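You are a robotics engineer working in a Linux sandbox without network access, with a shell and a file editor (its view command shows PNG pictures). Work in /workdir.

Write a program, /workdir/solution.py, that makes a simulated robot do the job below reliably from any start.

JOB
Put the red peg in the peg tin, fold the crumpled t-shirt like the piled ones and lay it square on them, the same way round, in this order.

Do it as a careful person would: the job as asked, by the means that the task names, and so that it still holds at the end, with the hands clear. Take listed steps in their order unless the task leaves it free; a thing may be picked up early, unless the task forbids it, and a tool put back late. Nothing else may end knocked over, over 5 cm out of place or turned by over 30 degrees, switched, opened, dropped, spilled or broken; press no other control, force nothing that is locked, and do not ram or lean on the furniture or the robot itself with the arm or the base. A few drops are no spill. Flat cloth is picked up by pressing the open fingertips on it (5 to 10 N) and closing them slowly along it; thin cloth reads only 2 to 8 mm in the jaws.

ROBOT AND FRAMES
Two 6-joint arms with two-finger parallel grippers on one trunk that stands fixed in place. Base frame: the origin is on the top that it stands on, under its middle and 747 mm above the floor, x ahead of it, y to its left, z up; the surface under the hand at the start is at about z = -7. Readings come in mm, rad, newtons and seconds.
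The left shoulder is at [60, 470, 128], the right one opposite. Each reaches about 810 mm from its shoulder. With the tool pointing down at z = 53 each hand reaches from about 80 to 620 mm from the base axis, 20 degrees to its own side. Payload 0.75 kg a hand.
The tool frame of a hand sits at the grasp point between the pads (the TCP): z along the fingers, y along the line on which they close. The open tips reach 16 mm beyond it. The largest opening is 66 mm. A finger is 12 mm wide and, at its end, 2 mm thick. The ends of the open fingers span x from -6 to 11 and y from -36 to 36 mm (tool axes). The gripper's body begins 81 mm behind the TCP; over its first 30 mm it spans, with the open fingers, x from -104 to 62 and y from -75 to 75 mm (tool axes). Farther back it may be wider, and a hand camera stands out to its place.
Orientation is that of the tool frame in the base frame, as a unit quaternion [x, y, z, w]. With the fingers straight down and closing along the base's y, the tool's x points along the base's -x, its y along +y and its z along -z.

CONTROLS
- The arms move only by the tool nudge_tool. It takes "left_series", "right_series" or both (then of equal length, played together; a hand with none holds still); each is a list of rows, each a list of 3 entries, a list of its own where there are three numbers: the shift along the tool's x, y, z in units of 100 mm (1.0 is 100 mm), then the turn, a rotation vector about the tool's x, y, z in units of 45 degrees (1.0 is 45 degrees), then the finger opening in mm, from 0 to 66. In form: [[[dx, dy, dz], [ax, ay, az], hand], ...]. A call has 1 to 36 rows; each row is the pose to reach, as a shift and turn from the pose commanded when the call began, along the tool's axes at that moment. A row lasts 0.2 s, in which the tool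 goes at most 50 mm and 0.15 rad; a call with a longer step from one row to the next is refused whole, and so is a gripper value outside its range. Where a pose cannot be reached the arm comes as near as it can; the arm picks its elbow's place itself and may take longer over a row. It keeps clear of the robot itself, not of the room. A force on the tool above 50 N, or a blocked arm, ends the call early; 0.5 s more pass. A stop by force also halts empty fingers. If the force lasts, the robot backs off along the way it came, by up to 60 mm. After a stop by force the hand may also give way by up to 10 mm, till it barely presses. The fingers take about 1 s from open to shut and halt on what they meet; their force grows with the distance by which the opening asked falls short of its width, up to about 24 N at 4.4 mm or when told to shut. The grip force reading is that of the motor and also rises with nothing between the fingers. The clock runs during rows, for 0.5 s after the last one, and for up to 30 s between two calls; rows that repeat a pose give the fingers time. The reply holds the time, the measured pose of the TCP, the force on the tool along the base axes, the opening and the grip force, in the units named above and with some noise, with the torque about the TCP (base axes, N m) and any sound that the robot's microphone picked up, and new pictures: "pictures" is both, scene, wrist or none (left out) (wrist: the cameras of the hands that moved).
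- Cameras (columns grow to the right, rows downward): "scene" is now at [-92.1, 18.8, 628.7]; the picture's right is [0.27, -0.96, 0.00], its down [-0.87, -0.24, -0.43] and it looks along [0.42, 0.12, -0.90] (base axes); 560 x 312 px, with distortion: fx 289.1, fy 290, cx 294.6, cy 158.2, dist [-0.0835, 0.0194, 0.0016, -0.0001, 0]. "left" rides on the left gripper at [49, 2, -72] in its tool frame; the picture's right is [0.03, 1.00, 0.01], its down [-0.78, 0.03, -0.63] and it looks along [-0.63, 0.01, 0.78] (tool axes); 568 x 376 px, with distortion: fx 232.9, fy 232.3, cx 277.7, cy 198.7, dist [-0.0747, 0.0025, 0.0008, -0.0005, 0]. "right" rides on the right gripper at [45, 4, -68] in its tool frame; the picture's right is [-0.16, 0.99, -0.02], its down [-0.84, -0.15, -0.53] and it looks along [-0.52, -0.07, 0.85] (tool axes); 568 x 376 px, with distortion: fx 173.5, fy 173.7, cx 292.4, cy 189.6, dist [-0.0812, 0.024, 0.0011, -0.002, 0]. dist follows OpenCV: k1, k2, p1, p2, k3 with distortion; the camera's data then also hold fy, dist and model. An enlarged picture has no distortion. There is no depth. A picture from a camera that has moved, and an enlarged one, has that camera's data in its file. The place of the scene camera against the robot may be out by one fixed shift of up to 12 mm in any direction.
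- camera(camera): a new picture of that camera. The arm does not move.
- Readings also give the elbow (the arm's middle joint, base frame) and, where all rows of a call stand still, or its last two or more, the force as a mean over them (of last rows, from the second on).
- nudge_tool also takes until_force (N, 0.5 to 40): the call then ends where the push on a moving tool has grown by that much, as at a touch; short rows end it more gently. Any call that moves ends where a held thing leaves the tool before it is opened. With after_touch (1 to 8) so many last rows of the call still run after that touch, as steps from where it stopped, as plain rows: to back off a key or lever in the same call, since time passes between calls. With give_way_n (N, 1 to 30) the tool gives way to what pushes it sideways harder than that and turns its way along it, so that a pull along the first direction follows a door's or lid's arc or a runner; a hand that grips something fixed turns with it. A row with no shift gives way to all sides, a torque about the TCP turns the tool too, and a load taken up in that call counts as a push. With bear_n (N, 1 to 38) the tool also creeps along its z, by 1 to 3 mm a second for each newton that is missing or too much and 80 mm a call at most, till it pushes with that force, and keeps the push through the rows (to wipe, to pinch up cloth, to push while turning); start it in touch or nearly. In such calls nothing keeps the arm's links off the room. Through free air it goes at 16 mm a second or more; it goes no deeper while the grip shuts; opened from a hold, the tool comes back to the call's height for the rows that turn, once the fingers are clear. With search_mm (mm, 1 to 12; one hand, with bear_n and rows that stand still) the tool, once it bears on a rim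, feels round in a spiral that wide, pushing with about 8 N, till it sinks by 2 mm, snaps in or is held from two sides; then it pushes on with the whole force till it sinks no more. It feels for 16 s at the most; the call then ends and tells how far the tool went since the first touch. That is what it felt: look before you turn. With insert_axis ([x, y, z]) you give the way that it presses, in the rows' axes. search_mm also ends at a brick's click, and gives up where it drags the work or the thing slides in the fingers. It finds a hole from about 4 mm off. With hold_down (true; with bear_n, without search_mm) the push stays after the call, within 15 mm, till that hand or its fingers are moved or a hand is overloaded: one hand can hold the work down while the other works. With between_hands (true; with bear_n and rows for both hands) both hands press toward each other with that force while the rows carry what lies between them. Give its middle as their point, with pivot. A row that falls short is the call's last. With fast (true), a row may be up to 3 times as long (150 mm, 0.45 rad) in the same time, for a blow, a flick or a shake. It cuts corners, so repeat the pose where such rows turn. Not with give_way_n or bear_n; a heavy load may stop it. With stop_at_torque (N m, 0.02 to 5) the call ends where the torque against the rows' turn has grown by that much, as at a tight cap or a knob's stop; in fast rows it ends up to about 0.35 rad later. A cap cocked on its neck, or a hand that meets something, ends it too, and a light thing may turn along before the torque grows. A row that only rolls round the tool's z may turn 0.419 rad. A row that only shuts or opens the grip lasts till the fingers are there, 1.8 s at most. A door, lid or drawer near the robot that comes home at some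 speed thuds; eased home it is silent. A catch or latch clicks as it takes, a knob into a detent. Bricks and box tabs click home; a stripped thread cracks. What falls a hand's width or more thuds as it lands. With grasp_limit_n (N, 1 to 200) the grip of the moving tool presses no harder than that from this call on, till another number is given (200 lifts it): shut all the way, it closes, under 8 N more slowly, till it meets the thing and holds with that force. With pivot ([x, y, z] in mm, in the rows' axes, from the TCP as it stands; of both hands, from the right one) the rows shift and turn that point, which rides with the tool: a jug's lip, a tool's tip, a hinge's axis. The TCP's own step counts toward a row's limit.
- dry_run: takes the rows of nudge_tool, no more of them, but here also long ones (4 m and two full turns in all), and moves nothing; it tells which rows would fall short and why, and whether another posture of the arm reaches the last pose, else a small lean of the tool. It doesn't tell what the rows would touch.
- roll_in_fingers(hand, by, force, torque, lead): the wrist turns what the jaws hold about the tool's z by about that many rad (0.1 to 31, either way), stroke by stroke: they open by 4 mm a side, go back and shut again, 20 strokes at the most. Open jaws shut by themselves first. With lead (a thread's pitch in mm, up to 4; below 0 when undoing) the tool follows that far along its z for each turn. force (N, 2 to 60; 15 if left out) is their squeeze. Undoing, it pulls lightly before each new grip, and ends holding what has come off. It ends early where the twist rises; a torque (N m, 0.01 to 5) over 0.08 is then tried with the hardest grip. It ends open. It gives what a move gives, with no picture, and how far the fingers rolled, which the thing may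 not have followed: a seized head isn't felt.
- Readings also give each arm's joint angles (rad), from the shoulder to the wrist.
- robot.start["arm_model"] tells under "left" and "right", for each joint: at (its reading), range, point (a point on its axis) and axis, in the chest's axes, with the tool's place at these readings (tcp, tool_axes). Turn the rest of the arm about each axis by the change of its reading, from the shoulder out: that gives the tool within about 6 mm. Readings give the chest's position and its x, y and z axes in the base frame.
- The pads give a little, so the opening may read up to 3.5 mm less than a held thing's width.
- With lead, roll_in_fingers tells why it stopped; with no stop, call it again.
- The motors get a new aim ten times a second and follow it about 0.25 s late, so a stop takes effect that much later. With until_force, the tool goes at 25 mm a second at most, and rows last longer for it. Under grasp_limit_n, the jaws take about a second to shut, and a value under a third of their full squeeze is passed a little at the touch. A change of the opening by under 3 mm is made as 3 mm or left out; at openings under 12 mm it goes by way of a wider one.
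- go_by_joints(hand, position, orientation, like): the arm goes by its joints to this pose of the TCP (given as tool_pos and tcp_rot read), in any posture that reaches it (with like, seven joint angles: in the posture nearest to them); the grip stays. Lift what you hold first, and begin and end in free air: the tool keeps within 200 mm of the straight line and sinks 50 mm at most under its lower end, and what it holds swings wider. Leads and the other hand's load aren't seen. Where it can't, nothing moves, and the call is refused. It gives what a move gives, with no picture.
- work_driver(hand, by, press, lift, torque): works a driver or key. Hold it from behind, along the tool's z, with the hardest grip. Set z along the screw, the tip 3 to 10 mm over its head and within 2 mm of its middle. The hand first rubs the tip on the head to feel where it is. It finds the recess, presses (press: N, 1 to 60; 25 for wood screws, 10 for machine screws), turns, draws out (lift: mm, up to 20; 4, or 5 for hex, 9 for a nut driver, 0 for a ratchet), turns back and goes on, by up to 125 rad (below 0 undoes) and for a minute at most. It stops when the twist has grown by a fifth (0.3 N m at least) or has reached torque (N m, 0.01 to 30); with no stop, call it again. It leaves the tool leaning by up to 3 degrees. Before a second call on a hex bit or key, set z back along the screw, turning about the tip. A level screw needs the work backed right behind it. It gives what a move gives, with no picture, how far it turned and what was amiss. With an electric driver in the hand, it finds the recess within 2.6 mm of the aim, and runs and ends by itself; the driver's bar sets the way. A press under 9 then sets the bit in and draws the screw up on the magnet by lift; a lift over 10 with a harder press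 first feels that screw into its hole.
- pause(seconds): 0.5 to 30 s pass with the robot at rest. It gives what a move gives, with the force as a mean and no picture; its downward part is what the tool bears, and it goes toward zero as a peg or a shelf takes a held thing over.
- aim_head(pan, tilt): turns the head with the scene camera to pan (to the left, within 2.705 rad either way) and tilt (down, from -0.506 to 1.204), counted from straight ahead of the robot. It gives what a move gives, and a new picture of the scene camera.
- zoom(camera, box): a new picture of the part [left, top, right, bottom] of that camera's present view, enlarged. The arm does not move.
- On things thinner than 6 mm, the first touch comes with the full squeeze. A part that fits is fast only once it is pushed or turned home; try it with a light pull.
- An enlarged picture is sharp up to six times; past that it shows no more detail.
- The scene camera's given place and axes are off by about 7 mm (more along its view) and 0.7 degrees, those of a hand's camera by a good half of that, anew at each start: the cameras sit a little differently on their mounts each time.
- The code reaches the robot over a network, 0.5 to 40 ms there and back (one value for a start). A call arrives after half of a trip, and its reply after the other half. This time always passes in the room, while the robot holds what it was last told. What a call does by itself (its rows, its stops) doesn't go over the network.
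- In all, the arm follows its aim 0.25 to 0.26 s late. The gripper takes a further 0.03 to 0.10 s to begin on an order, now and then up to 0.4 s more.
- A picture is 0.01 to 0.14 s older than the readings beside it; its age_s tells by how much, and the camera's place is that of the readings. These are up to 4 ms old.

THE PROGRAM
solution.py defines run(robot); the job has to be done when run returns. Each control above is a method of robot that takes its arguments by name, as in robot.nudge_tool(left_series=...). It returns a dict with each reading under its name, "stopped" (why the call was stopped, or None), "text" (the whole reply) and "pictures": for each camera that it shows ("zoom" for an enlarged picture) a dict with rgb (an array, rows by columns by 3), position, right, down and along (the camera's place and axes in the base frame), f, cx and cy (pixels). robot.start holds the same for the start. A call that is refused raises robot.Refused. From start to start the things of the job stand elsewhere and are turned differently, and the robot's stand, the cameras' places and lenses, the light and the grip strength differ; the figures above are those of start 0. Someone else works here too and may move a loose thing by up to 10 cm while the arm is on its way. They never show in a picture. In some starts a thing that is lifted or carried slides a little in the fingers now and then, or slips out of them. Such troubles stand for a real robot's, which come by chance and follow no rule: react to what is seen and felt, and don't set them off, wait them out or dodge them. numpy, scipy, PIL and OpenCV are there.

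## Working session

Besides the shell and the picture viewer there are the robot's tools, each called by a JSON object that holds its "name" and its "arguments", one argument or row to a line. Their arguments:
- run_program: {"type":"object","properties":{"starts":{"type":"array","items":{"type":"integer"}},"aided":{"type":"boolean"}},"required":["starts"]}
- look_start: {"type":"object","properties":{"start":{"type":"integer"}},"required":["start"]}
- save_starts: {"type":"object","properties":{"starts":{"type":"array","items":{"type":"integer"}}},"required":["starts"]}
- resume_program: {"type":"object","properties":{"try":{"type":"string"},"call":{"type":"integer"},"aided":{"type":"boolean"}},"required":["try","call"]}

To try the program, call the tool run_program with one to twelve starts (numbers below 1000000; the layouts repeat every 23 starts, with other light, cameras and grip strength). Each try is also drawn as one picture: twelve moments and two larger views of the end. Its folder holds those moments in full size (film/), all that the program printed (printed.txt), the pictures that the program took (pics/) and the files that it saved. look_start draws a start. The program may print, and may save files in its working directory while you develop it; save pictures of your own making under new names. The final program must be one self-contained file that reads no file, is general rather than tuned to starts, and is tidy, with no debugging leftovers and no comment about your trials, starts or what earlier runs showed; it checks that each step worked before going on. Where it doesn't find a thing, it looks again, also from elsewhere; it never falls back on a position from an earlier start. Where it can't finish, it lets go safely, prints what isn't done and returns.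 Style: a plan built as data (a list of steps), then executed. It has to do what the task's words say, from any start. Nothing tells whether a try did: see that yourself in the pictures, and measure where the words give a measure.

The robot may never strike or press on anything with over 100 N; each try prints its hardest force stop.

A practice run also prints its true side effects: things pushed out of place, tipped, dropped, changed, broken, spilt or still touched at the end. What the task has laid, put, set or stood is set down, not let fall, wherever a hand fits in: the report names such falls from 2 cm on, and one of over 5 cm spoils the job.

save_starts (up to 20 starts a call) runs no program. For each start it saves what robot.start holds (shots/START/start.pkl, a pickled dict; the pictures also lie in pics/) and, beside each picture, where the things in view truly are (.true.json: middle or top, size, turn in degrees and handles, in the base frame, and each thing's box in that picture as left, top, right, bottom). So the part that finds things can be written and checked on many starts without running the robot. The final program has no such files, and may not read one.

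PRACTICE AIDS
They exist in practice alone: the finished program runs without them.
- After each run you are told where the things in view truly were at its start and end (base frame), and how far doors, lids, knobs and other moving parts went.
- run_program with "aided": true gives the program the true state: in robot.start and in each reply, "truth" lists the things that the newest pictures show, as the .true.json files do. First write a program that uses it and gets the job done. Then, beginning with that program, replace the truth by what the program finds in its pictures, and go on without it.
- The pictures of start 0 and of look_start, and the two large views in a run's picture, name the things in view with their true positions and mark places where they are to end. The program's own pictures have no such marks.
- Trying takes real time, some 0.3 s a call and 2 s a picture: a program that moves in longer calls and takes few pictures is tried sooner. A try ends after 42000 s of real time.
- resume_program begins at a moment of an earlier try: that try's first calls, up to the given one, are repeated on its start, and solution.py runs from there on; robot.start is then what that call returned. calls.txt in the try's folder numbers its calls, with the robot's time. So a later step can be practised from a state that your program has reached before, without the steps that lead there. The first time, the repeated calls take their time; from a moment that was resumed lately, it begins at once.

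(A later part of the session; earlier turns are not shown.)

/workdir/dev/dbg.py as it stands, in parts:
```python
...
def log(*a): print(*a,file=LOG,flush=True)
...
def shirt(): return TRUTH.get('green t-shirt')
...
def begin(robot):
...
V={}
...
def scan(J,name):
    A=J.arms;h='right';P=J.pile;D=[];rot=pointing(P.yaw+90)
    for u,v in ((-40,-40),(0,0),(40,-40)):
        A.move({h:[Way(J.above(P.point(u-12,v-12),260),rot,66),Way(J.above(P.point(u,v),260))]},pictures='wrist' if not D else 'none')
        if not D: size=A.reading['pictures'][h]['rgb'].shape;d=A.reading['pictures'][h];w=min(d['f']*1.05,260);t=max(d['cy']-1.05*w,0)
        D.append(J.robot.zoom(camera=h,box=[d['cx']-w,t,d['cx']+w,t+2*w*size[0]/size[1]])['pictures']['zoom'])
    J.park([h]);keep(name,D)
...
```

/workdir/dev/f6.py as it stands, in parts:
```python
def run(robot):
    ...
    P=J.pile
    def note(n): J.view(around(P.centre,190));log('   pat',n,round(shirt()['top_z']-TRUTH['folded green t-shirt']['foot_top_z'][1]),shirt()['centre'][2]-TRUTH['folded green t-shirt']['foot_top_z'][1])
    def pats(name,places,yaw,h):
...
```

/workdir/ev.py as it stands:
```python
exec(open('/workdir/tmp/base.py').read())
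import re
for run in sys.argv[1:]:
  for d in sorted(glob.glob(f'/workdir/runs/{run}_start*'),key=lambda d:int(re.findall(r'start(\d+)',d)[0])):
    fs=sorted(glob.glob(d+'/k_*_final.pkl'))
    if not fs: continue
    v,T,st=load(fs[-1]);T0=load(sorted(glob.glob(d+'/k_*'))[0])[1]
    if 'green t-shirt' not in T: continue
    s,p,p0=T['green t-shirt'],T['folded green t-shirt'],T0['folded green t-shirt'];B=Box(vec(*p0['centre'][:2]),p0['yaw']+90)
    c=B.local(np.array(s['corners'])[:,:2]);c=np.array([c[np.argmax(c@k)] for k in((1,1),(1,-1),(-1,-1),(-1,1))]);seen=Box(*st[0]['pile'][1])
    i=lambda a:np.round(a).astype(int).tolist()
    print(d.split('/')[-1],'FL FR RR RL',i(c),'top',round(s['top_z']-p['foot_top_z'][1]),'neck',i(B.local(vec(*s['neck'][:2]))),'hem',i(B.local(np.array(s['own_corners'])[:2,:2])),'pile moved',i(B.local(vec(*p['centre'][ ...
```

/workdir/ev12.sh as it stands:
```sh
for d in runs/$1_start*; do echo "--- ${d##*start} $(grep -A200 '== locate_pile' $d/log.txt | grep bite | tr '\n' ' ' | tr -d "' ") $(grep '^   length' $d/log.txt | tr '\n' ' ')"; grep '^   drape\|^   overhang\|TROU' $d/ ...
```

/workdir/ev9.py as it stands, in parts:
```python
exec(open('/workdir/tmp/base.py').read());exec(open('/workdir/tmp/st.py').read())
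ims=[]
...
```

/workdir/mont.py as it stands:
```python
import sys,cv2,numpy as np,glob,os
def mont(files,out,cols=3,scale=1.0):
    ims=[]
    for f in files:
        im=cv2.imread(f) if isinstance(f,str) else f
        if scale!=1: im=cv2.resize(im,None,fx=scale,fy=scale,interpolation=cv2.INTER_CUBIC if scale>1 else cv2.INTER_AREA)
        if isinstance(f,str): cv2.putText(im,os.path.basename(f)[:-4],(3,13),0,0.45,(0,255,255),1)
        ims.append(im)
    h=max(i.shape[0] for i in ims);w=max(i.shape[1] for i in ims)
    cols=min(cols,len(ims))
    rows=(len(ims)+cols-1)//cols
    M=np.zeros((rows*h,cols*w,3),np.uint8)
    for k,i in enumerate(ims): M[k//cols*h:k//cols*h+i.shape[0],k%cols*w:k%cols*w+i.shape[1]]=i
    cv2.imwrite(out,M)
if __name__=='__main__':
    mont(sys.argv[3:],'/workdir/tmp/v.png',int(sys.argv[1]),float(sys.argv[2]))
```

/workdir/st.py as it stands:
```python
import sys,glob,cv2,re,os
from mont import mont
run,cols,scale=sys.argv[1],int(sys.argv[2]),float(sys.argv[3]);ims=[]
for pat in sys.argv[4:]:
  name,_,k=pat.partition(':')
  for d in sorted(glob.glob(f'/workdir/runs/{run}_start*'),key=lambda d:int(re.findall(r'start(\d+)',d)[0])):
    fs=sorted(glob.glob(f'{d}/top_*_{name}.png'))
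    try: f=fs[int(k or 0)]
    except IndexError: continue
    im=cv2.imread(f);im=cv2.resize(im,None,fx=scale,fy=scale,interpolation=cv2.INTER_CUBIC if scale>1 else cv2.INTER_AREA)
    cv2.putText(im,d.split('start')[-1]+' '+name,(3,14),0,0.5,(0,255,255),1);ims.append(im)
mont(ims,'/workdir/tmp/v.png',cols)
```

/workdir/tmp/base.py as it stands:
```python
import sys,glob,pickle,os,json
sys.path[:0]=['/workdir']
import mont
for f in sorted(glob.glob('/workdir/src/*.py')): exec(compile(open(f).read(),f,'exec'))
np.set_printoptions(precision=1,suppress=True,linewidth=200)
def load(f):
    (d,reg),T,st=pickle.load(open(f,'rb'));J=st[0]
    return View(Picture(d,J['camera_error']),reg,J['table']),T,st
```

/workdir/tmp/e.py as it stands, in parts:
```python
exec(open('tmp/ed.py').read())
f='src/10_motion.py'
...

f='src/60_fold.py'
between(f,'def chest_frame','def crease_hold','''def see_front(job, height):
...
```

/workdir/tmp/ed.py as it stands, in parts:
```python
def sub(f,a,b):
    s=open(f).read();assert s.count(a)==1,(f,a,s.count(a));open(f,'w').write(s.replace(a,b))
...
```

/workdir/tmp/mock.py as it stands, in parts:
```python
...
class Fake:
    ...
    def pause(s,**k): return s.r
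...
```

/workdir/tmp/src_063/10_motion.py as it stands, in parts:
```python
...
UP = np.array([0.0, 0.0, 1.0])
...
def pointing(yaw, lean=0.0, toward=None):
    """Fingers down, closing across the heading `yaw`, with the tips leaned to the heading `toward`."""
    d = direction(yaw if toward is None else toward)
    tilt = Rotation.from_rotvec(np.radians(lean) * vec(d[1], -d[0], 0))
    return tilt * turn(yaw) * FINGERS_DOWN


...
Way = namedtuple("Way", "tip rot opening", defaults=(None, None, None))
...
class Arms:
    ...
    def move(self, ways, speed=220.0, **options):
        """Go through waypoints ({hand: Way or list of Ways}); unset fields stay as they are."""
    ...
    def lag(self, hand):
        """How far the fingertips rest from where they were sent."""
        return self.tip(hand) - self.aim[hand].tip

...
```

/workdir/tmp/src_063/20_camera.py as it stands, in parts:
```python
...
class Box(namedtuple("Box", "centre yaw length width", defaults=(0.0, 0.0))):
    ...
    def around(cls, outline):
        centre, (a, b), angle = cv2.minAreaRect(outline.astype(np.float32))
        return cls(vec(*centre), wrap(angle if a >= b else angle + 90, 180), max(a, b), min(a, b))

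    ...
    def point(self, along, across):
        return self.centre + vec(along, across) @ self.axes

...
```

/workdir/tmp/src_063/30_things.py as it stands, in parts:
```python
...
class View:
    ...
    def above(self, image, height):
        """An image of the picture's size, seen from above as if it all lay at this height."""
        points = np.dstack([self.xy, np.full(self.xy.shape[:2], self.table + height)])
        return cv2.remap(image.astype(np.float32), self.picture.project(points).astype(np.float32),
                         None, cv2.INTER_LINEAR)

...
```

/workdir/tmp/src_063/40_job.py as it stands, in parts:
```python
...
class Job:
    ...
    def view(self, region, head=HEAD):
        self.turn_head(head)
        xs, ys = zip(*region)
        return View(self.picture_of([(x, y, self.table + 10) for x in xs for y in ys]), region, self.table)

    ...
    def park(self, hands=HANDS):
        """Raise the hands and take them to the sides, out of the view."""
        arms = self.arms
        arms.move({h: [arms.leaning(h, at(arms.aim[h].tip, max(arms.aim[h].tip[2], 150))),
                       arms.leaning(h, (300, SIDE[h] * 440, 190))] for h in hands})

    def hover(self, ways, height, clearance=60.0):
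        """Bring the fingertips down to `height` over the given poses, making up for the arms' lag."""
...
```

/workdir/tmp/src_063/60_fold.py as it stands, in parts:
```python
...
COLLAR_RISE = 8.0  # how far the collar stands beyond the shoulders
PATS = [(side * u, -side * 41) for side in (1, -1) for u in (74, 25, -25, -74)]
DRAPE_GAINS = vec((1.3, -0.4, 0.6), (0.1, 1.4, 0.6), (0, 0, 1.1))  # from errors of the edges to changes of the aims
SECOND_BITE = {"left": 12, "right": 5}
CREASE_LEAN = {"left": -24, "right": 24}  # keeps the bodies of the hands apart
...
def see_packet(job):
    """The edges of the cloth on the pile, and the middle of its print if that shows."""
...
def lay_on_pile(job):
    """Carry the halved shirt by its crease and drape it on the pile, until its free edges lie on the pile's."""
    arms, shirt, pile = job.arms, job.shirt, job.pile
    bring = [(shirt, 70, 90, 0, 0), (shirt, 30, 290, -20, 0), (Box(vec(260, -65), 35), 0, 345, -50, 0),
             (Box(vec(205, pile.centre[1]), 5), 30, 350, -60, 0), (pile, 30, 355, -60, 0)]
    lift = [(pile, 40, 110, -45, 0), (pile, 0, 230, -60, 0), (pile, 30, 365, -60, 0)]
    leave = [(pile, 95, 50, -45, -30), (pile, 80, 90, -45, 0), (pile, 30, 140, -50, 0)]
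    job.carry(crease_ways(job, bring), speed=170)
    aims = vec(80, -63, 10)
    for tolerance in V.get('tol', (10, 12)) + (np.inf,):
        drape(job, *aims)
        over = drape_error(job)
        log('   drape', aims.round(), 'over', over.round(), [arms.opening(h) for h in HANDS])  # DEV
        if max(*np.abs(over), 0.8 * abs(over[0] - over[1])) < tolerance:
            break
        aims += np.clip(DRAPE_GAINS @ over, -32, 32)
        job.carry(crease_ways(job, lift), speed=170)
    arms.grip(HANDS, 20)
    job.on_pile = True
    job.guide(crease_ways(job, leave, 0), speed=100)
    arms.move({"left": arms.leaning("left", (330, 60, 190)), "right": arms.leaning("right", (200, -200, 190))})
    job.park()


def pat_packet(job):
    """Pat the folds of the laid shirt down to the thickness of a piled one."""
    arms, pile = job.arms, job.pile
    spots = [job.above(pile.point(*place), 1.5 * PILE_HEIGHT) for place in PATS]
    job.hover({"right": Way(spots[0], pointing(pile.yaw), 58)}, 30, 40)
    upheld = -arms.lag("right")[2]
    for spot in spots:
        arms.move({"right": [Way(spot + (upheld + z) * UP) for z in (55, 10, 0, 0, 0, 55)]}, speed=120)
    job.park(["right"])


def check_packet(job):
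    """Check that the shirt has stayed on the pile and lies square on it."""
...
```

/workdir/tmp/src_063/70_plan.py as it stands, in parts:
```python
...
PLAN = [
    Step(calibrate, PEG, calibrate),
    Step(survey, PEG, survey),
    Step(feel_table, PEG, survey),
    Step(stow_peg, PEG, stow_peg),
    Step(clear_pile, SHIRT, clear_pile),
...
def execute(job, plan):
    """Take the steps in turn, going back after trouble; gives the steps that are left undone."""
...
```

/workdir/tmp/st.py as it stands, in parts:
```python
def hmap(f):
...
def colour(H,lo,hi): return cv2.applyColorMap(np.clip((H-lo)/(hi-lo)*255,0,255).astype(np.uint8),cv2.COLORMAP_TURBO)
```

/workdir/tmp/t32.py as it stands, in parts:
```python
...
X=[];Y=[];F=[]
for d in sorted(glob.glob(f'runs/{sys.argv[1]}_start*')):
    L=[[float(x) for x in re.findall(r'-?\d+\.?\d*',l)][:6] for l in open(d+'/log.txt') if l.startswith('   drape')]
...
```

```bash
cd /workdir; for d in runs/064_start*; do echo "${d##*start} $(grep '^   pat' $d/log.txt | awk '{printf "%s ", ($3=="rest"?"["$(NF-1)"] |":$(NF-1))}')"; done; sh ev12.sh 064; python3 - <<'E'
import glob,cv2,mont
ims=[]
for f in sorted(glob.glob('/workdir/runs/064_start591/top_*.png'))[4:]:
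    im=cv2.imread(f);im=cv2.resize(im,(300,300));cv2.putText(im,f.split('top_')[-1][:-4],(3,14),0,.5,(0,255,255));ims.append(im)
mont.mont(ims,'/workdir/tmp/v.png',5)
E
```

```text
589 49 45 44 45 45 45 45 45 45 [45] | 45 45 41 41 41 41 41 41 [41] | 39 39 39 39 39 39 39 39 [39] | 
590 44 44 44 44 39 39 39 39 39 [39] | 36 36 36 34 34 34 34 34 [34] | 34 34 35 34 34 34 34 34 [34] | 
591 30 30 30 30 30 30 30 29 28 [28] | 28 28 28 28 28 28 28 28 [28] | 28 28 29 29 28 28 29 28 [28] | 
592 45 45 45 45 41 41 41 41 41 [41] | 38 38 38 38 38 38 38 38 [38] | 38 38 39 35 36 36 36 36 [36] | 
593 41 41 41 41 41 37 37 37 37 [37] | 37 37 37 38 38 38 38 38 [38] | 38 38 38 39 35 37 37 37 [37] | 
594 55 55 55 56 51 51 51 51 51 [51] | 51 51 51 46 45 45 45 45 [45] | 45 45 46 45 45 45 45 45 [45] | 
595 45 45 44 44 37 36 36 36 36 [36] | 36 36 36 36 36 36 36 36 [36] | 36 36 37 37 35 36 36 36 [36] | 
596 48 48 48 48 41 39 39 39 39 [39] | 37 37 37 37 37 37 37 36 [36] | 37 37 37 37 36 36 36 36 [36] | 
597 44 44 45 43 36 34 35 35 35 [35] | 34 34 34 34 34 34 34 33 [33] | 33 33 33 33 33 33 33 33 [33] | 
598 45 45 45 45 45 44 41 39 36 [36] | 36 36 36 36 36 36 36 36 [36] | 36 36 36 36 37 37 35 34 [34] | 
599 44 43 43 43 40 37 37 37 37 [37] | 37 37 37 38 38 38 38 37 [37] | 38 39 39 39 35 36 36 36 [36] | 
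600 58 58 58 58 51 51 51 51 51 [51] | 49 49 49 48 48 48 48 48 [48] | 48 48 49 46 45 45 45 45 [45] | 
--- 589 bite3{left:5.2,right:3.8}bite2{left:7.0}    length 225 48 
 drape [ 80 -63 10] over [18 9 7] [70, 38]
 drape [105 -45 18] over [-5 -5 -1] [68, 38]
 overhang [-13 12 3 -2] [-21 8 2 -5] [-18 -19]
--- 590 bite3{left:4.4,right:6.3}bite2{left:6.8}    length 226 50 
 drape [ 80 -63 10] over [ 4 -3 -6] [67, 61]
 overhang [-4 2 -2 8] [-16 -0 -4 6] [-15 -16]
--- 591 bite3{left:6.3,right:7.1}    length 219 51 
 drape [ 80 -63 10] over [ 0 -19 -12] [48, 63]
 drape [ 80 -95 -3] over [ 14 -11 -9] [46, 59]
 drape [ 98 -115 -13] over [ 29 4 -11] [44, 59]
 overhang [-9 9 15 24] [-11 2 5 14] [-21 -9]
TROUBLE the shirts right edge is 24 mm off the piles
--- 592 bite3{left:6.8,right:6.8}    length 230 50 
 drape [ 80 -63 10] over [ 6 10 -4] [46, 62]
 drape [ 82 -50 6] over [7 7 6] [43, 46]
 overhang [-1 1 9 8] [-12 1 8 1] [-11 -13]
--- 593 bite3{left:6.2,right:5.5}    length 229 51 
 drape [ 80 -63 10] over [5 2 1] [47, 47]
 overhang [-6 5 7 2] [-16 4 6 0] [-17 -13]
--- 594 bite3{left:6.1,right:7.3}    length 225 50 
 drape [ 80 -63 10] over [ 18 11 -10] [58, 63]
 drape [ 93 -52 -1] over [-2 -4 -9] [56, 60]
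 overhang [-12 4 6 -1] [-15 3 5 -7] [-20 -8]
--- 595 bite3{left:5.5,right:3.6}    length 219 49 
 drape [ 80 -63 10] over [ 4 -1 -1] [50, 36]
 overhang [-3 -2 3 1] [-8 -4 1 -1] [-15 -10]
--- 596 bite3{left:5.5,right:6.7}    length 217 48 
 drape [ 80 -63 10] over [ -7 -11 -10] [53, 46]
 drape [ 70 -85 -1] over [ 1 12 3] [53, 39]
 drape [ 67 -66 2] over [5 9 2] [53, 35]
 overhang [ 1 -6 5 9] [-8 -7 4 5] [-10 -5]
--- 597 bite3{left:6.2,right:3.4}bite2{right:5.6}    length 221 51 
 drape [ 80 -63 10] over [11 9 6] [52, 32]
 drape [ 94 -47 16] over [ 1 -0 7] [52, 32]
 overhang [ 5 -2 5 4] [-6 -4 4 -1] [ -7 -21]
--- 598 bite3{left:7.3,right:6.2}    length 220 50 
 drape [ 80 -63 10] over [ 6 -4 -0] [67, 53]
 overhang [-1 -3 13 6] [-7 -5 8 4] [-12 -12]
--- 599 bite3{left:6.8,right:6.2}    length 227 53 
 drape [ 80 -63 10] over [8 1 8] [62, 52]
 overhang [ 7 -3 5 5] [-6 -5 4 4] [-10 -10]
--- 600 bite3{left:5.9,right:4.5}    length 227 49 
 drape [ 80 -63 10] over [ 3 3 -6] [59, 42]
 overhang [-11 9 4 5] [-18 5 3 1] [-22 -15]
589 [[80, 86], [99, -81], [-126, -78], [-119, 72]] top 39 neck [90, -8] hem [[82, 68], [20, 55]] pile moved [0, 0] 0.0 seen [4, 1] 0
590 [[82, 92], [98, -108], [-119, -70], [-109, 81]] top 34 neck [101, -10] hem [[85, 54], [78, -17]] pile moved [1, -6] -1.0 seen [6, 0] -1
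591 [[107, 84], [100, -125], [-99, -89], [-114, 82]] top 28 neck [97, 5] hem [[97, 45], [92, -104]] pile moved [-5, 14] -11.0 seen [2, -1] -1
592 [[87, 88], [122, -61], [-105, -91], [-104, 75]] top 36 neck [106, -8] hem [[76, 32], [42, 13]] pile moved [0, 1] 0.0 seen [4, 3] 1
593 [[89, 82], [91, -90], [-116, -83], [-111, 79]] top 37 neck [99, -6] hem [[74, 34], [45, 10]] pile moved [0, 0] 0.0 seen [6, -2] 0
594 [[81, 97], [97, -78], [-112, -58], [-113, 92]] top 45 neck [90, -7] hem [[70, 21], [77, -6]] pile moved [0, 0] 0.0 seen [0, 6] 0
595 [[100, 92], [108, -90], [-100, -87], [-102, 77]] top 36 neck [104, 7] hem [[96, 45], [85, 3]] pile moved [0, -1] 1.0 seen [5, 2] 0
596 [[107, 88], [97, -98], [-94, -101], [-101, 85]] top 36 neck [103, 3] hem [[97, 34], [78, 6]] pile moved [0, 0] 0.0 seen [1, 2] 0
597 [[87, 95], [107, -92], [-83, -99], [-101, 73]] top 33 neck [106, -2] hem [[92, 26], [79, 6]] pile moved [0, 0] 0.0 seen [-2, 2] 0
598 [[95, 89], [100, -105], [-100, -85], [-96, 103]] top 34 neck [105, -3] hem [[79, 24], [96, -24]] pile moved [0, 0] 0.0 seen [1, 2] 0
599 [[105, 77], [104, -103], [-101, -84], [-100, 85]] top 36 neck [107, 1] hem [[89, 19], [82, -22]] pile moved [0, 0] 0.0 seen [3, 3] 0
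600 [[86, 89], [91, -98], [-112, -85], [-109, 94]] top 45 neck [97, -9] hem [[73, 36], [53, 6]] pile moved [0, 0] 0.0 seen [-1, -1] 0
```

View /workdir/tmp/v.png

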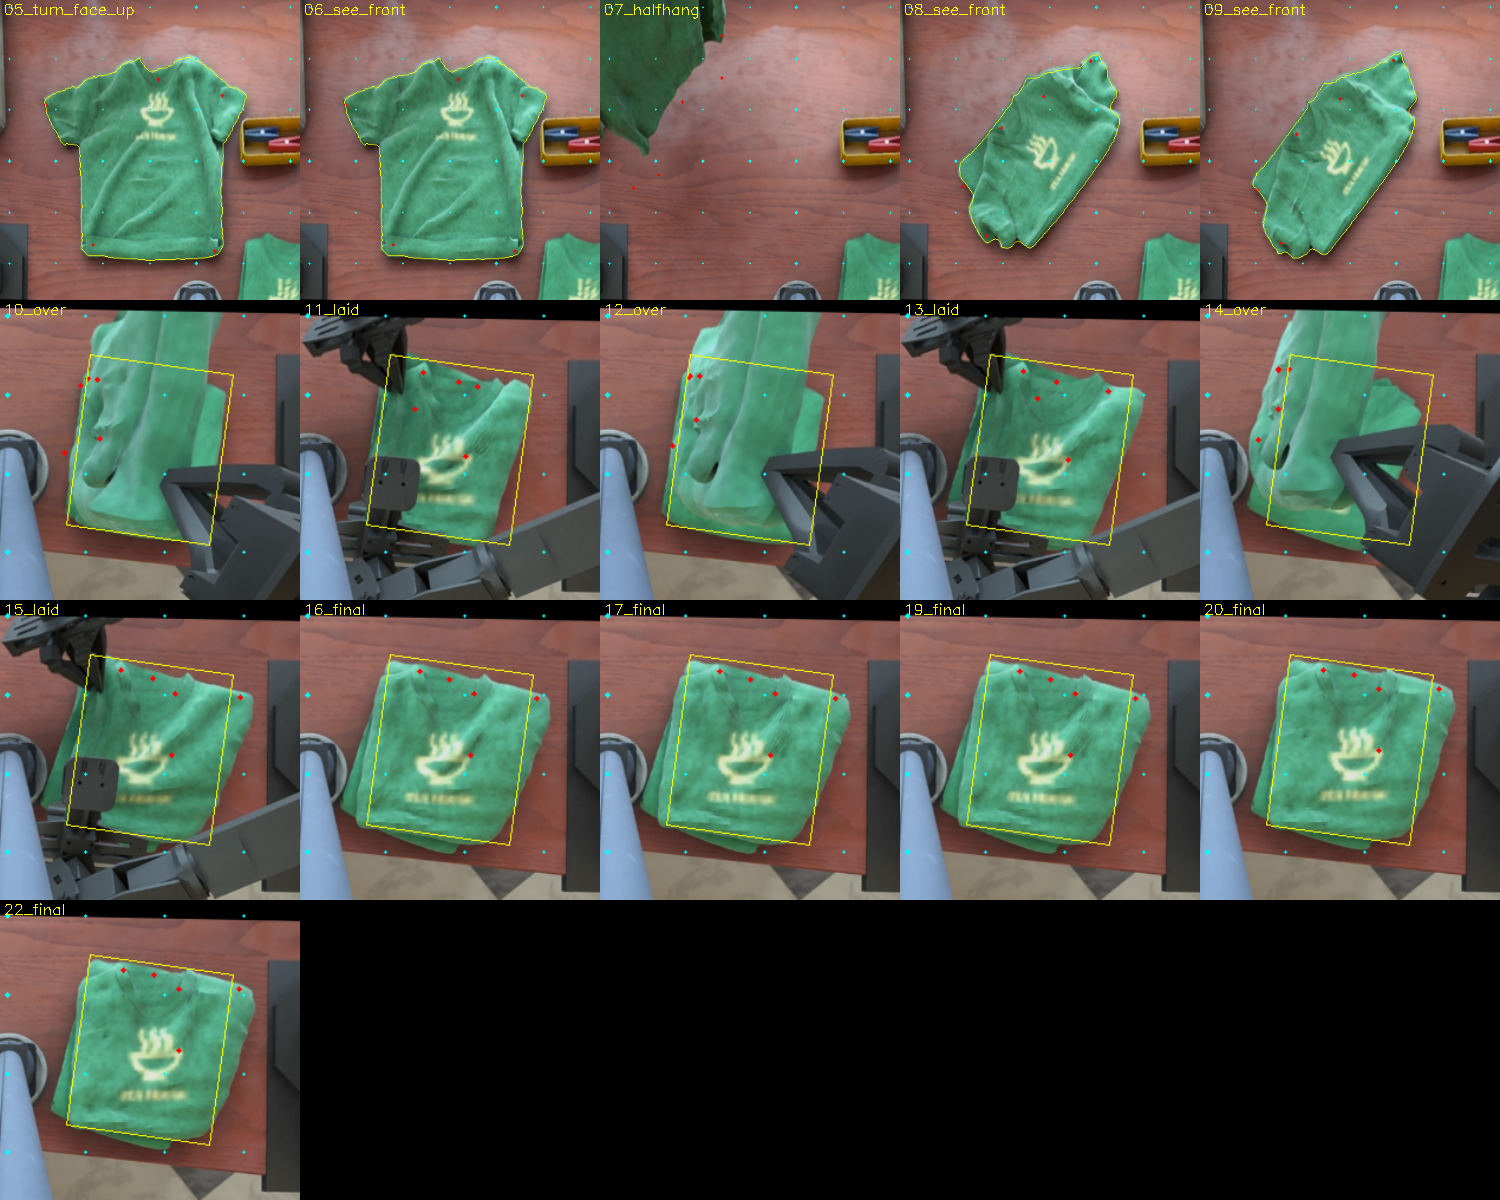

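```bash
cd /workdir && python3 - <<'E'
exec(open('/workdir/tmp/base.py').read())
for s in(591,590):
  for f in sorted(glob.glob(f'runs/064_start{s}/k_*'))[8:]:
    if 'scan' in f: continue
    v,T,st=load(f);p=T['folded green t-shirt'];print(f[-16:],p['centre'],p['yaw'],T['folded green t-shirt2']['centre'],T['folded green t-shirt2']['yaw'])
E
grep -A70 '== take_crease' runs/064_start591/log.txt | cut -c1-190
```

```text
09_see_front.pkl [29.0, -180.0, 30.0] -97.0 [39.0, -180.0, 9.0] -100.0
91/k_10_over.pkl [29.0, -180.0, 30.0] -97.0 [39.0, -180.0, 9.0] -100.0
91/k_11_laid.pkl [27.0, -176.0, 30.0] -99.0 [38.0, -178.0, 9.0] -101.0
91/k_12_over.pkl [27.0, -175.0, 30.0] -100.0 [37.0, -177.0, 9.0] -101.0
91/k_13_laid.pkl [26.0, -161.0, 30.0] -110.0 [37.0, -176.0, 9.0] -102.0
91/k_14_over.pkl [26.0, -161.0, 30.0] -110.0 [37.0, -176.0, 9.0] -102.0
91/k_15_laid.pkl [25.0, -157.0, 30.0] -112.0 [35.0, -174.0, 9.0] -104.0
1/k_16_final.pkl [23.0, -156.0, 30.0] -112.0 [35.0, -174.0, 9.0] -104.0
1/k_17_final.pkl [23.0, -156.0, 30.0] -112.0 [35.0, -174.0, 9.0] -104.0
1/k_19_final.pkl [23.0, -156.0, 30.0] -112.0 [35.0, -174.0, 9.0] -104.0
1/k_20_final.pkl [26.0, -166.0, 30.0] -108.0 [40.0, -181.0, 9.0] -100.0
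1/k_22_final.pkl [26.0, -166.0, 30.0] -108.0 [40.0, -181.0, 9.0] -100.0
09_see_front.pkl [54.0, -225.0, 30.0] -89.0 [64.0, -222.0, 9.0] -92.0
90/k_10_over.pkl [54.0, -225.0, 30.0] -89.0 [64.0, -222.0, 9.0] -92.0
90/k_11_laid.pkl [54.0, -225.0, 30.0] -90.0 [64.0, -221.0, 9.0] -92.0
0/k_12_final.pkl [54.0, -225.0, 30.0] -90.0 [64.0, -221.0, 9.0] -92.0
0/k_13_final.pkl [54.0, -225.0, 30.0] -90.0 [64.0, -221.0, 9.0] -92.0
0/k_15_final.pkl [54.0, -225.0, 30.0] -90.0 [64.0, -221.0, 9.0] -92.0
0/k_16_final.pkl [55.0, -231.0, 30.0] -90.0 [65.0, -228.0, 9.0] -92.0
0/k_18_final.pkl [55.0, -231.0, 30.0] -90.0 [65.0, -228.0, 9.0] -92.0
== take_crease: resume at call 149 t=244.2 real=2339
#150 t=250.2 carry>guide l[  83 -151  389] o6.3 F[-9 11 -9] r[ -55 -152  387] o6.5 F[12 -5 -9] 
#151 t=251.6 carry>guide l[  89 -103  376] o6.1 F[ -1 -16   8] r[-51 -99 380] o6.5 F[2 2 6] 
   shirt over [[121, -102, 344], [112, -93, 153], [45, -117, 63], [26, -73, 263], [119, -114, 310]] 0.09 393.0
#153 t=254.8 carry>guide l[  69 -244  220] o6.1 F[-8 20 -4] r[ -68 -249  217] o6.3 F[2 4 4] 
#154 t=257.3 carry>guide l[  92 -146   95] o4.8 F[  1 -17  -2] r[ -48 -125  103] o6.3 F[  7 -11  -2] 
#155 t=258.4 carry>guide l[  98 -116   60] o4.8 F[  2 -14  -3] r[-34 -88  65] o6.3 F[1 2 4] 
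   shirt laid [[128, -148, 48], [110, -216, 42], [82, -137, 41], [22, -201, 59], [116, -192, 55]] 0.25 79.0
   drape [ 80. -63.  10.] over [  0. -19. -12.] [4.8, 6.3]
#157 t=261.5 carry>guide l[  83 -154  389] o4.8 F[-6  2 -6] r[ -55 -148  391] o6.1 F[ 8 -1 -6] 
#158 t=262.8 carry>guide l[  95 -103  376] o4.8 F[  0 -17   9] r[-45 -99 380] o6.1 F[ 4 -1  1] 
   shirt over [[124, -106, 344], [122, -104, 153], [68, -113, 65], [36, -83, 259], [124, -118, 314]] 0.08 393.0
#160 t=266.1 carry>guide l[  77 -270  221] o4.8 F[-8 18 -1] r[ -58 -277  218] o6.1 F[2 1 4] 
#161 t=268.8 carry>guide l[  95 -145   93] o4.6 F[  1 -16  -2] r[ -45 -125  101] o5.9 F[  7 -11  -2] 
#162 t=270.0 carry>guide l[  99 -115   58] o4.6 F[  2 -14  -3] r[-33 -88  64] o5.9 F[1 1 5] 
   shirt laid [[130, -147, 45], [105, -255, 41], [96, -166, 42], [17, -205, 52], [117, -190, 49]] 0.27 78.0
   drape [ 80. -95.  -3.] over [ 14. -11.  -9.] [4.6, 5.9]
#164 t=273.3 carry>guide l[  83 -152  391] o4.6 F[-7  3 -8] r[ -55 -149  389] o5.7 F[ 7 -1 -6] 
#165 t=274.6 carry>guide l[104 -85 377] o4.6 F[  1 -15   8] r[-36 -82 381] o5.7 F[5 4 5] 
   shirt over [[133, -90, 346], [132, -91, 153], [82, -90, 66], [43, -65, 260], [133, -104, 316]] 0.08 394.0
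#167 t=278.0 carry>guide l[  87 -292  217] o4.6 F[-8 17  2] r[ -49 -299  216] o5.5 F[3 2 4] 
#168 t=280.8 carry>guide l[  99 -145   95] o4.4 F[  1 -16  -2] r[ -43 -125  103] o5.5 F[  7 -11  -1] 
#169 t=281.9 carry>guide l[  99 -116   59] o4.4 F[  2 -14  -3] r[-35 -88  65] o5.9 F[2 1 5] 
   shirt laid [[132, -145, 45], [97, -296, 30], [102, -214, 42], [24, -209, 47], [121, -185, 45]] 0.29 79.0
   drape [  98. -115.  -13.] over [ 29.   4. -11.] [4.4, 5.9]
#171 t=283.0 lay_on_pile>grip l[ 108 -114   59] o19.5 F[ 2 -3 -4] r[-38 -88  63] o19.9 F[0 0 3] 
tilt right [-41. -75.  89.] 24 32 -30 5
#172 t=285.3 lay_on_pile>guide l[ 103 -158  182] o19.5 F[-4 15 -2] r[ -46 -138  164] o19.9 F[ 1 -1 -5] 
#173 t=287.7 execute>lay_on_pile l[333  59 178] o19.5 F[  7 -13   4] r[ 199 -200  178] o19.9 F[-5 -6 -4] 
#174 t=290.3 lay_on_pile>park l[304 438 187] o19.5 F[ 7 -1  3] r[ 297 -438  171] o19.9 F[-6  1 -4] 
== lay_on_pile: resume at call 175 t=291.3 real=3289
   pat before 30 7.0
   shirt final [[130, -143, 45], [96, -291, 24], [101, -212, 42], [23, -208, 47], [119, -181, 45]] 0.31 70.0
#178 t=293.6 pats>hover r[ 103 -226   92] o58.0 F[2 1 3] 
#179 t=294.3 pats>hover r[ 100 -231   88] o58.0 F[1 0 2] 
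#180 t=296.8 pats r[ 101 -231  107] o58.0 F[ 2 -1 -5] 
   pat A(74, -41) 30 7.0
#182 t=299.6 pats r[  54 -226  106] o58.0 F[ 2 -1 -5] 
   pat A(25, -41) 30 7.0
#184 t=302.4 pats r[   5 -218  104] o58.0 F[ 1 -1 -6] 
   pat A(-25, -41) 30 6.0
#186 t=305.2 pats r[ -42 -210  102] o58.0 F[ 2  0 -6] 
   pat A(-74, -41) 30 6.0
#188 t=308.4 pats r[ -34 -132  104] o58.0 F[-1 -1 -4] 
   pat A(-74, 41) 30 6.0
#190 t=311.2 pats r[  14 -136  106] o58.0 F[ 0  0 -5] 
   pat A(-25, 41) 30 6.0
#192 t=314.0 pats r[  63 -145  106] o58.0 F[-1 -1 -5] 
   pat A(25, 41) 29 6.0
#194 t=316.8 pats r[ 111 -150  107] o58.0 F[ 0 -1 -5] 
   pat A(74, 41) 28 6.0
#196 t=321.4 pats>park r[ 295 -435  172] o58.0 F[-6 -1 -6] 
   pat A rest 28 6.0
   shirt final [[130, -143, 45], [96, -290, 22], [101, -213, 42], [23, -208, 47], [120, -182, 45]] 0.31 68.0
#200 t=328.8 scan r[ -16 -219  239] o65.9 F[ 1 -7 -4] 
#202 t=329.8 scan r[  30 -186  242] o65.9 F[ 0 -7 -5] 
#204 t=330.9 scan r[  64 -228  245] o65.9 F[-2  0  0] 
#206 t=333.7 scan>park r[ 296 -438  171] o65.9 F[-6  0 -4] 
#207 t=336.4 pats>hover r[ -29 -243   88] o58.0 F[-1  2  4] 
#208 t=337.1 pats>hover r[ -34 -250   86] o58.0 F[ 2 -1  0] 
#209 t=339.7 pats r[ -29 -249  109] o58.0 F[ 2  0 -6] 
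   pat B(-56, -76) 28 6.0
#211 t=342.9 pats r[  78 -265  111] o58.0 F[ 1 -1 -5] 
   pat B(56, -76) 28 6.0
#213 t=345.5 pats r[  83 -228  112] o58.0 F[ 1 -1 -5] 
   pat B(56, -41) 28 6.0
#215 t=348.7 pats r[ -24 -215  109] o58.0 F[ 2 -1 -6] 
   pat B(-56, -41) 28 6.0
#217 t=351.3 pats r[ -20 -175  109] o58.0 F[ 1 -1 -5] 
   pat B(-56, 0) 28 6.0
#219 t=354.5 pats r[  88 -190  113] o58.0 F[ 0  0 -4] 
```

```bash
cd /workdir && sed -n 26,60p tmp/st.py
```

```text
        x=least_squares(res,x,loss='cauchy',x_scale=[.01]*3+[1]*3).x;P[k]=Picture(D[k],np.r_[x[3:],x[:3]])
    zs=np.arange(-10,125,2.);C=[]
    for z in zs:
        g=[hp(rect(p,tab+z)) for p in P];C.append(cv2.GaussianBlur(g[0]*g[1]+g[1]*g[2]+g[0]*g[2],(0,0),5))
    H=cv2.medianBlur(zs[np.argmax(C,0)].astype(np.float32),5)
    return H,rect(P[1],tab+np.median(H[110:230,100:200])),T,B
def colour(H,lo,hi): return cv2.applyColorMap(np.clip((H-lo)/(hi-lo)*255,0,255).astype(np.uint8),cv2.COLORMAP_TURBO)
```

```bash
cd /workdir && cat > tmp/hm2.py <<'E'
exec(open('/workdir/tmp/base.py').read());exec(open('/workdir/tmp/st.py').read())
from multiprocessing import Pool
def one(f):
    try: H,im,T,B=hmap(f)
    except Exception as e: return np.zeros((340,300,3),np.uint8)
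    c=colour(H-43,5,55);g=cv2.cvtColor(im,cv2.COLOR_RGB2GRAY).astype(float);g=g/np.median(g[110:230,100:200])
    c=np.clip(c*(0.5+0.5*g[...,None]),0,255).astype(np.uint8);cv2.rectangle(c,(56,56),(244,284),(255,255,255))
    for u,v in PATS:
        for s in(-29,29): cv2.circle(c,(150-v-s,170-u),2,(0,0,0),-1)
    cv2.putText(c,f.split('start')[1][:3]+' top %d'%(T['green t-shirt']['top_z']-T['folded green t-shirt']['foot_top_z'][1]),(3,16),0,.6,(255,255,255),2);return c
fs=[sorted(glob.glob(d+'/k_*scan.pkl'))[int(sys.argv[2])] for d in sorted(glob.glob(f'runs/{sys.argv[1]}_start*'))]
with Pool(4) as p: mont.mont(p.map(one,fs),'tmp/v.png',4)
E
python3 tmp/hm2.py 064 0
```

```text
(no output)
```

View /workdir/tmp/v.png

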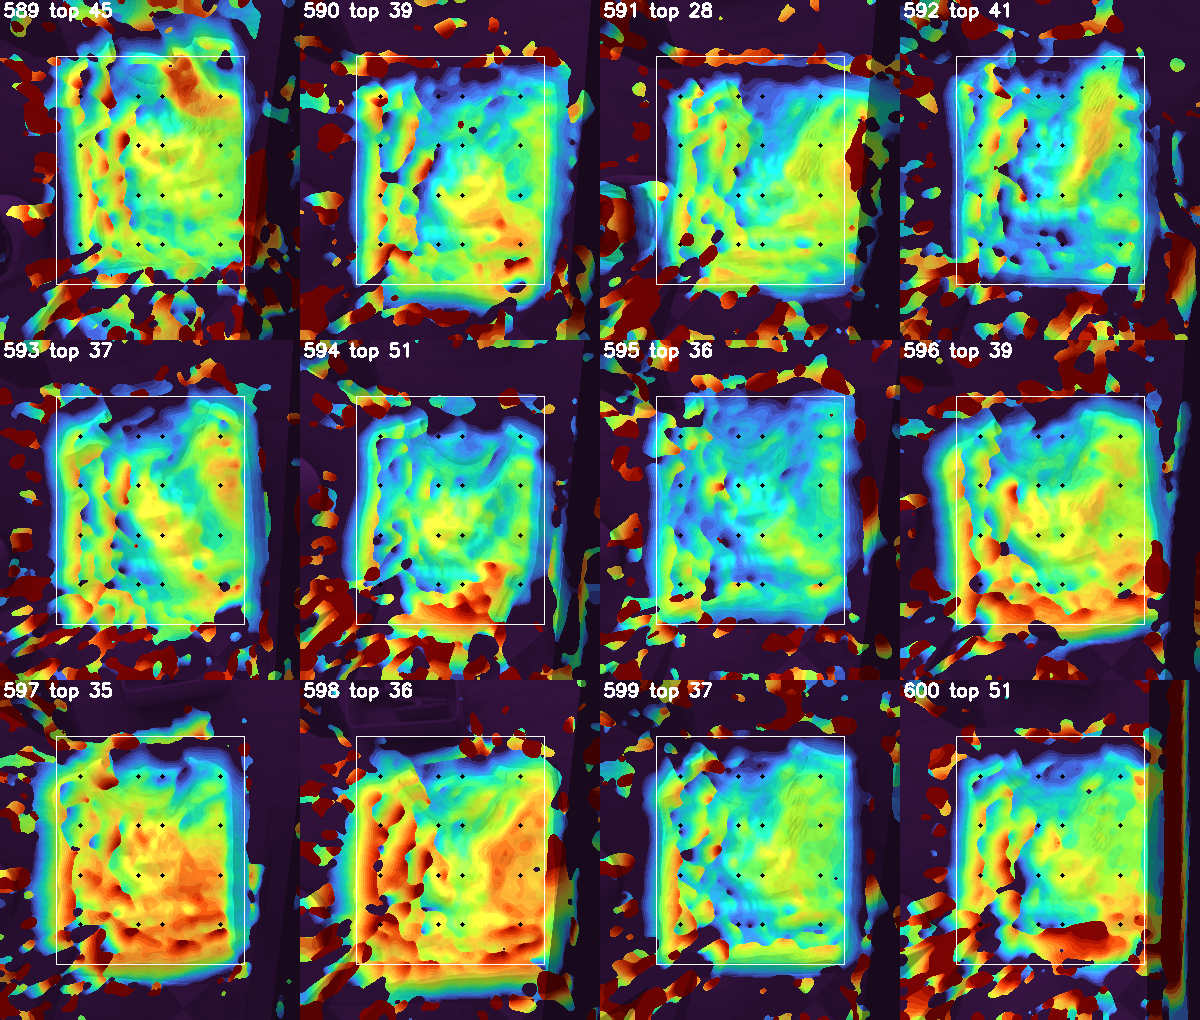

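```bash
cd /workdir && python3 - <<'E'
import glob,cv2,mont
ims=[]
for s in(594,600,589,592):
  fs=sorted(glob.glob(f'/workdir/runs/064_start{s}/top_*.png'))
  for f in [[f for f in fs if 'see_front' in f][-1]]+[f for f in fs if 'laid' in f][-1:]+[f for f in fs if 'final' in f][:4]:
    im=cv2.imread(f);im=cv2.resize(im,(260,260));cv2.putText(im,str(s)+f.split('top_')[-1][:-4],(3,14),0,.5,(0,255,255));ims.append(im)
mont.mont(ims,'/workdir/tmp/v.png',6)
E
```

```text
(no output)
```

View /workdir/tmp/v.png

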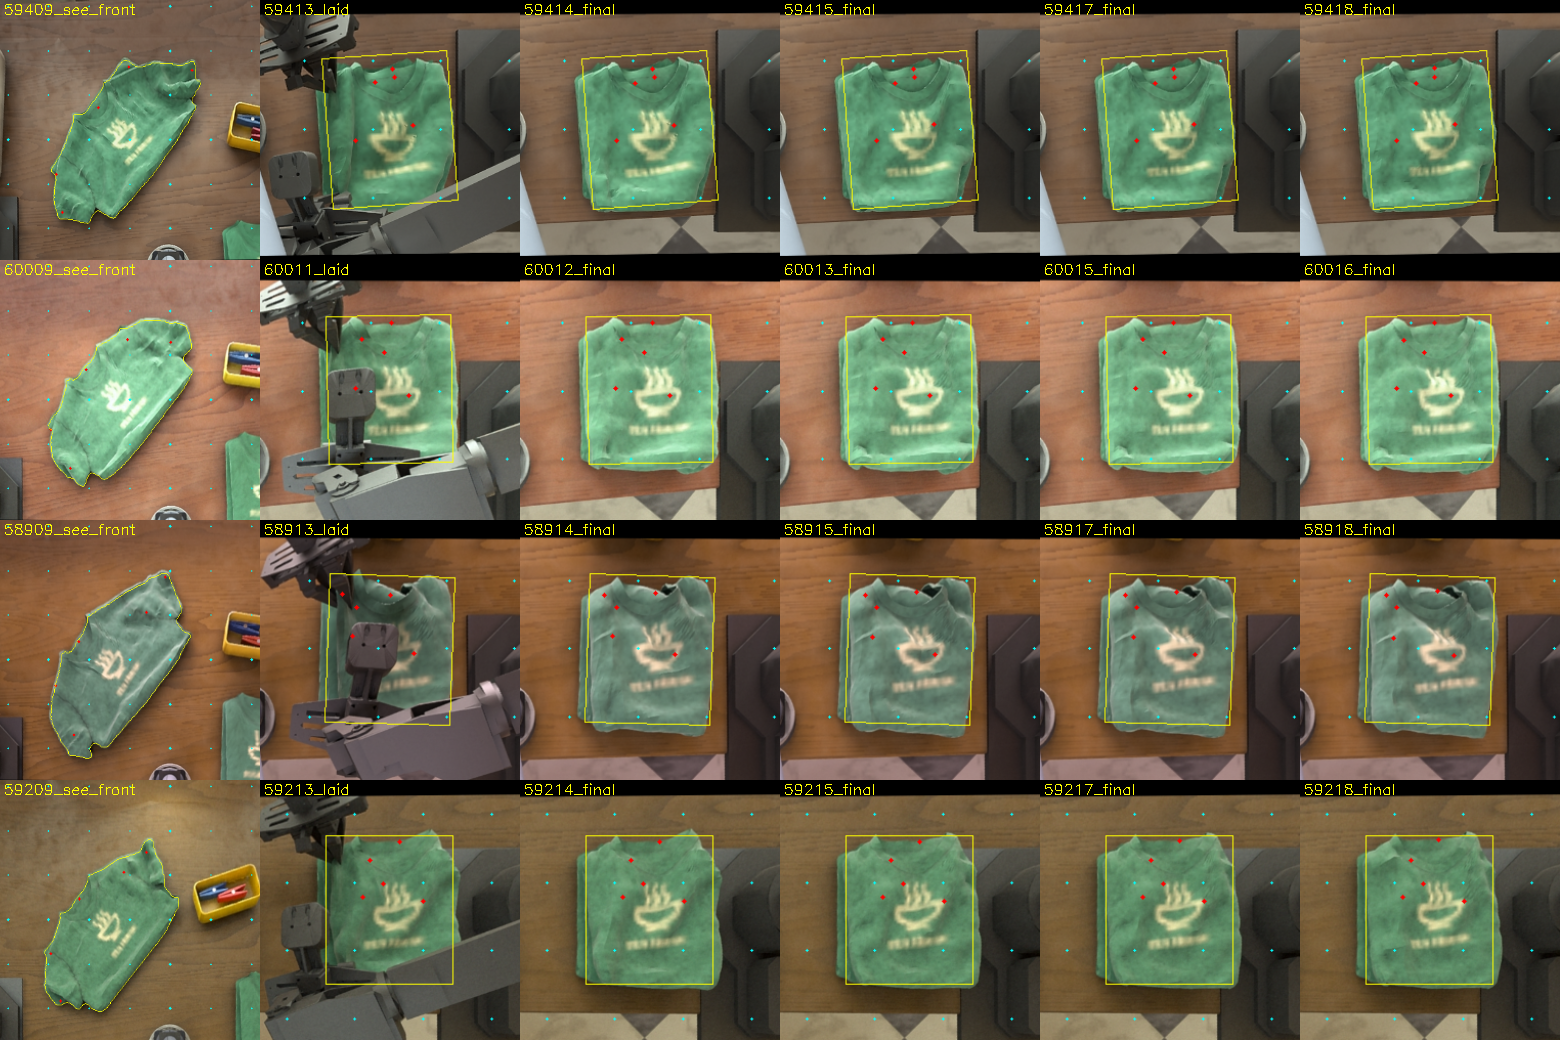

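```bash
cd /workdir && python3 - <<'E'
exec(open('tmp/ed.py').read())
f='src/60_fold.py'
sub(f,"PATS = [(side * u, -side * 41) for side in (1, -1) for u in (74, 25, -25, -74)]","PATS = [(u, v) for v in (-42, -14, 42) for u in (76, 28, -20, -64, -90)]")
sub(f,"pointing(pile.yaw), 58)","pointing(pile.yaw), 56)")
sub(f,"SECOND_BITE =","DRAPE_LIMITS = (45, -86, -8), (110, -20, 32)\nSECOND_BITE =")
sub(f,"aims += np.clip(DRAPE_GAINS @ over, -32, 32)","aims = np.clip(aims + DRAPE_GAINS @ over, *DRAPE_LIMITS)")
E
cat > dev/f7.py <<'E'
def run(robot):
    V.update(cap=330);log(V)
    J=begin(robot);A=J.arms
    execute(J,PLAN[:-3])
    if not J.on_pile: return
    P=J.pile
    def note(n):
        J.view(around(P.centre,190));p=TRUTH['folded green t-shirt'];log('   pile',p['centre'],p['yaw']);log('   pat',n,round(shirt()['top_z']-p['foot_top_z'][1]),shirt()['centre'][2]-p['foot_top_z'][1])
    def pats(name,places,yaw,h):
        spots=[J.above(P.point(*p),h) for p in places]
        J.hover({"right": Way(spots[0], pointing(P.yaw+yaw), 56)}, 30, 40)
        up=-A.lag("right")[2]
        for p,spot in zip(places,spots):
            A.move({"right": [Way(spot + (up + z) * UP) for z in (55, 10, 0, 0, 0, 55)]}, speed=120);note(f'{name}{p}')
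        J.park(["right"]);J.robot.pause(seconds=4);note(name+' rest');see_packet(J)
    note('before');see_packet(J)
    pats('A',PATS,0,61.5);scan(J,'scan')
    pats('B',[(-77,-56),(-77,-28),(-77,0),(-50,-28),(-100,-28)],0,58)
    try: check_packet(J)
    except Trouble as e: log('TROUBLE',e)
E
sh mk.sh f7
```

```text
(no output)
```

{"name": "run_program", "arguments": {
  "starts": [594,600,589,592,591,569,570,576,565,572,575,574],
  "aided": true
}}

```text
start 594: the program ran to its end; ended at 335 s after 208 calls; force stops 0; side effects: none; picture: runs/065_start594/film.png
truly, at the start (base frame, mm): red peg middle [251.0, -32.0, 2.0], turned 99.0 degrees; peg tin top [304.0, -222.0, -2.0], turned -101.0 degrees; green t-shirt middle [50.0, 159.0, 19.0], its own corners (two of the hem, then the upper outer ends) [[69.0, 156.0, -5.0], [24.0, 206.0, -5.0], [-5.0, 236.0, -1.0], [130.0, 101.0, -6.0]], the middle of its top edge [26.0, 272.0, -5.0], 24% lying open; blue peg middle [328.0, -200.0, 6.0], turned -101.0 degrees; peg tin middle [304.0, -222.0, 12.0], turned -101.0 degrees; folded green t-shirt middle [0.0, -231.0, 25.0], turned -86.0 degrees; folded green t-shirt middle [10.0, -226.0, 4.0], turned -89.0 degrees; washing basket middle [348.0, 521.0, 29.0], turned -3.0 degrees
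truly, at the end (base frame, mm): red peg middle [294.0, -235.0, 6.0], turned 80.0 degrees; peg tin top [302.0, -222.0, -2.0], turned -101.0 degrees; green t-shirt middle [-17.0, -234.0, 48.0], its own corners (two of the hem, then the upper outer ends) [[79.0, -180.0, 45.0], [55.0, -211.0, 39.0], [5.0, -186.0, 38.0], [-2.0, -260.0, 46.0]], the middle of its top edge [91.0, -225.0, 40.0], 28% lying open; washing basket middle [348.0, 521.0, 29.0], turned -3.0 degrees; peg tin middle [302.0, -222.0, 12.0], turned -101.0 degrees; blue peg middle [327.0, -200.0, 6.0], turned -98.0 degrees; folded green t-shirt middle [0.0, -231.0, 25.0], turned -86.0 degrees; folded green t-shirt middle [10.0, -226.0, 4.0], turned -89.0 degrees

start 600: the simulator could not run this start; take another

start 589: the simulator could not run this start; take another

start 592: the simulator could not run this start; take another

start 591: the simulator could not run this start; take another

start 569: the simulator could not run this start; take another

start 570: the simulator could not run this start; take another

start 576: the simulator could not run this start; take another

start 565: the simulator could not run this start; take another

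start 572: the simulator could not run this start; take another

start 575: the simulator could not run this start; take another

start 574: the simulator could not run this start; take another
```

```bash
cd /workdir; df -h /workdir /tmp | cat; du -sh runs aims tmp shots 2>/dev/null; free -g | head -2; for d in runs/065_start*; do echo "$d $(ls $d | wc -l) $(tail -1 $d/log.txt 2>/dev/null | cut -c1-110)"; done
```

```text
Filesystem      Size  Used Avail Use% Mounted on
/dev/vda        252G   12G   70G  15% /
/dev/vda        252G   12G   70G  15% /
8.4G	runs
1.5G	aims
143M	tmp
363M	shots
               total        used        free      shared  buff/cache   available
Mem:               3           0           3           0           0           3
runs/065_start565 31    pat B(-50, -28) 39 12.0
runs/065_start569 32    pat A(28, -14) 41 13.0
runs/065_start570 28    pat A(28, -14) 40 13.0
runs/065_start572 32    pat A(28, 42) 38 12.0
runs/065_start574 24 #160 t=277.1 carry>guide l[ 138 -260  224] o4.8 F[-5 17 -2] r[ -11 -310  221] o6.2 F[-3  4  3] 
runs/065_start575 35 #211 t=331.3 pats>park r[ 294 -441  181] o55.6 F[-5 -1 -4] 
runs/065_start576 32    pat A(-20, -14) 34 13.0
runs/065_start589 32    pat A(28, -14) 42 15.0
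runs/065_start591 36    pat A(-64, -42) 34 11.0
runs/065_start592 28    pat A(28, 42) 35 12.0
runs/065_start594 38    overhang [-5. 10.  7.  7.] [-13.   8.   5.   4.] [-16. -13.]
runs/065_start600 35    pat B(-77, -28) 39 14.0
```

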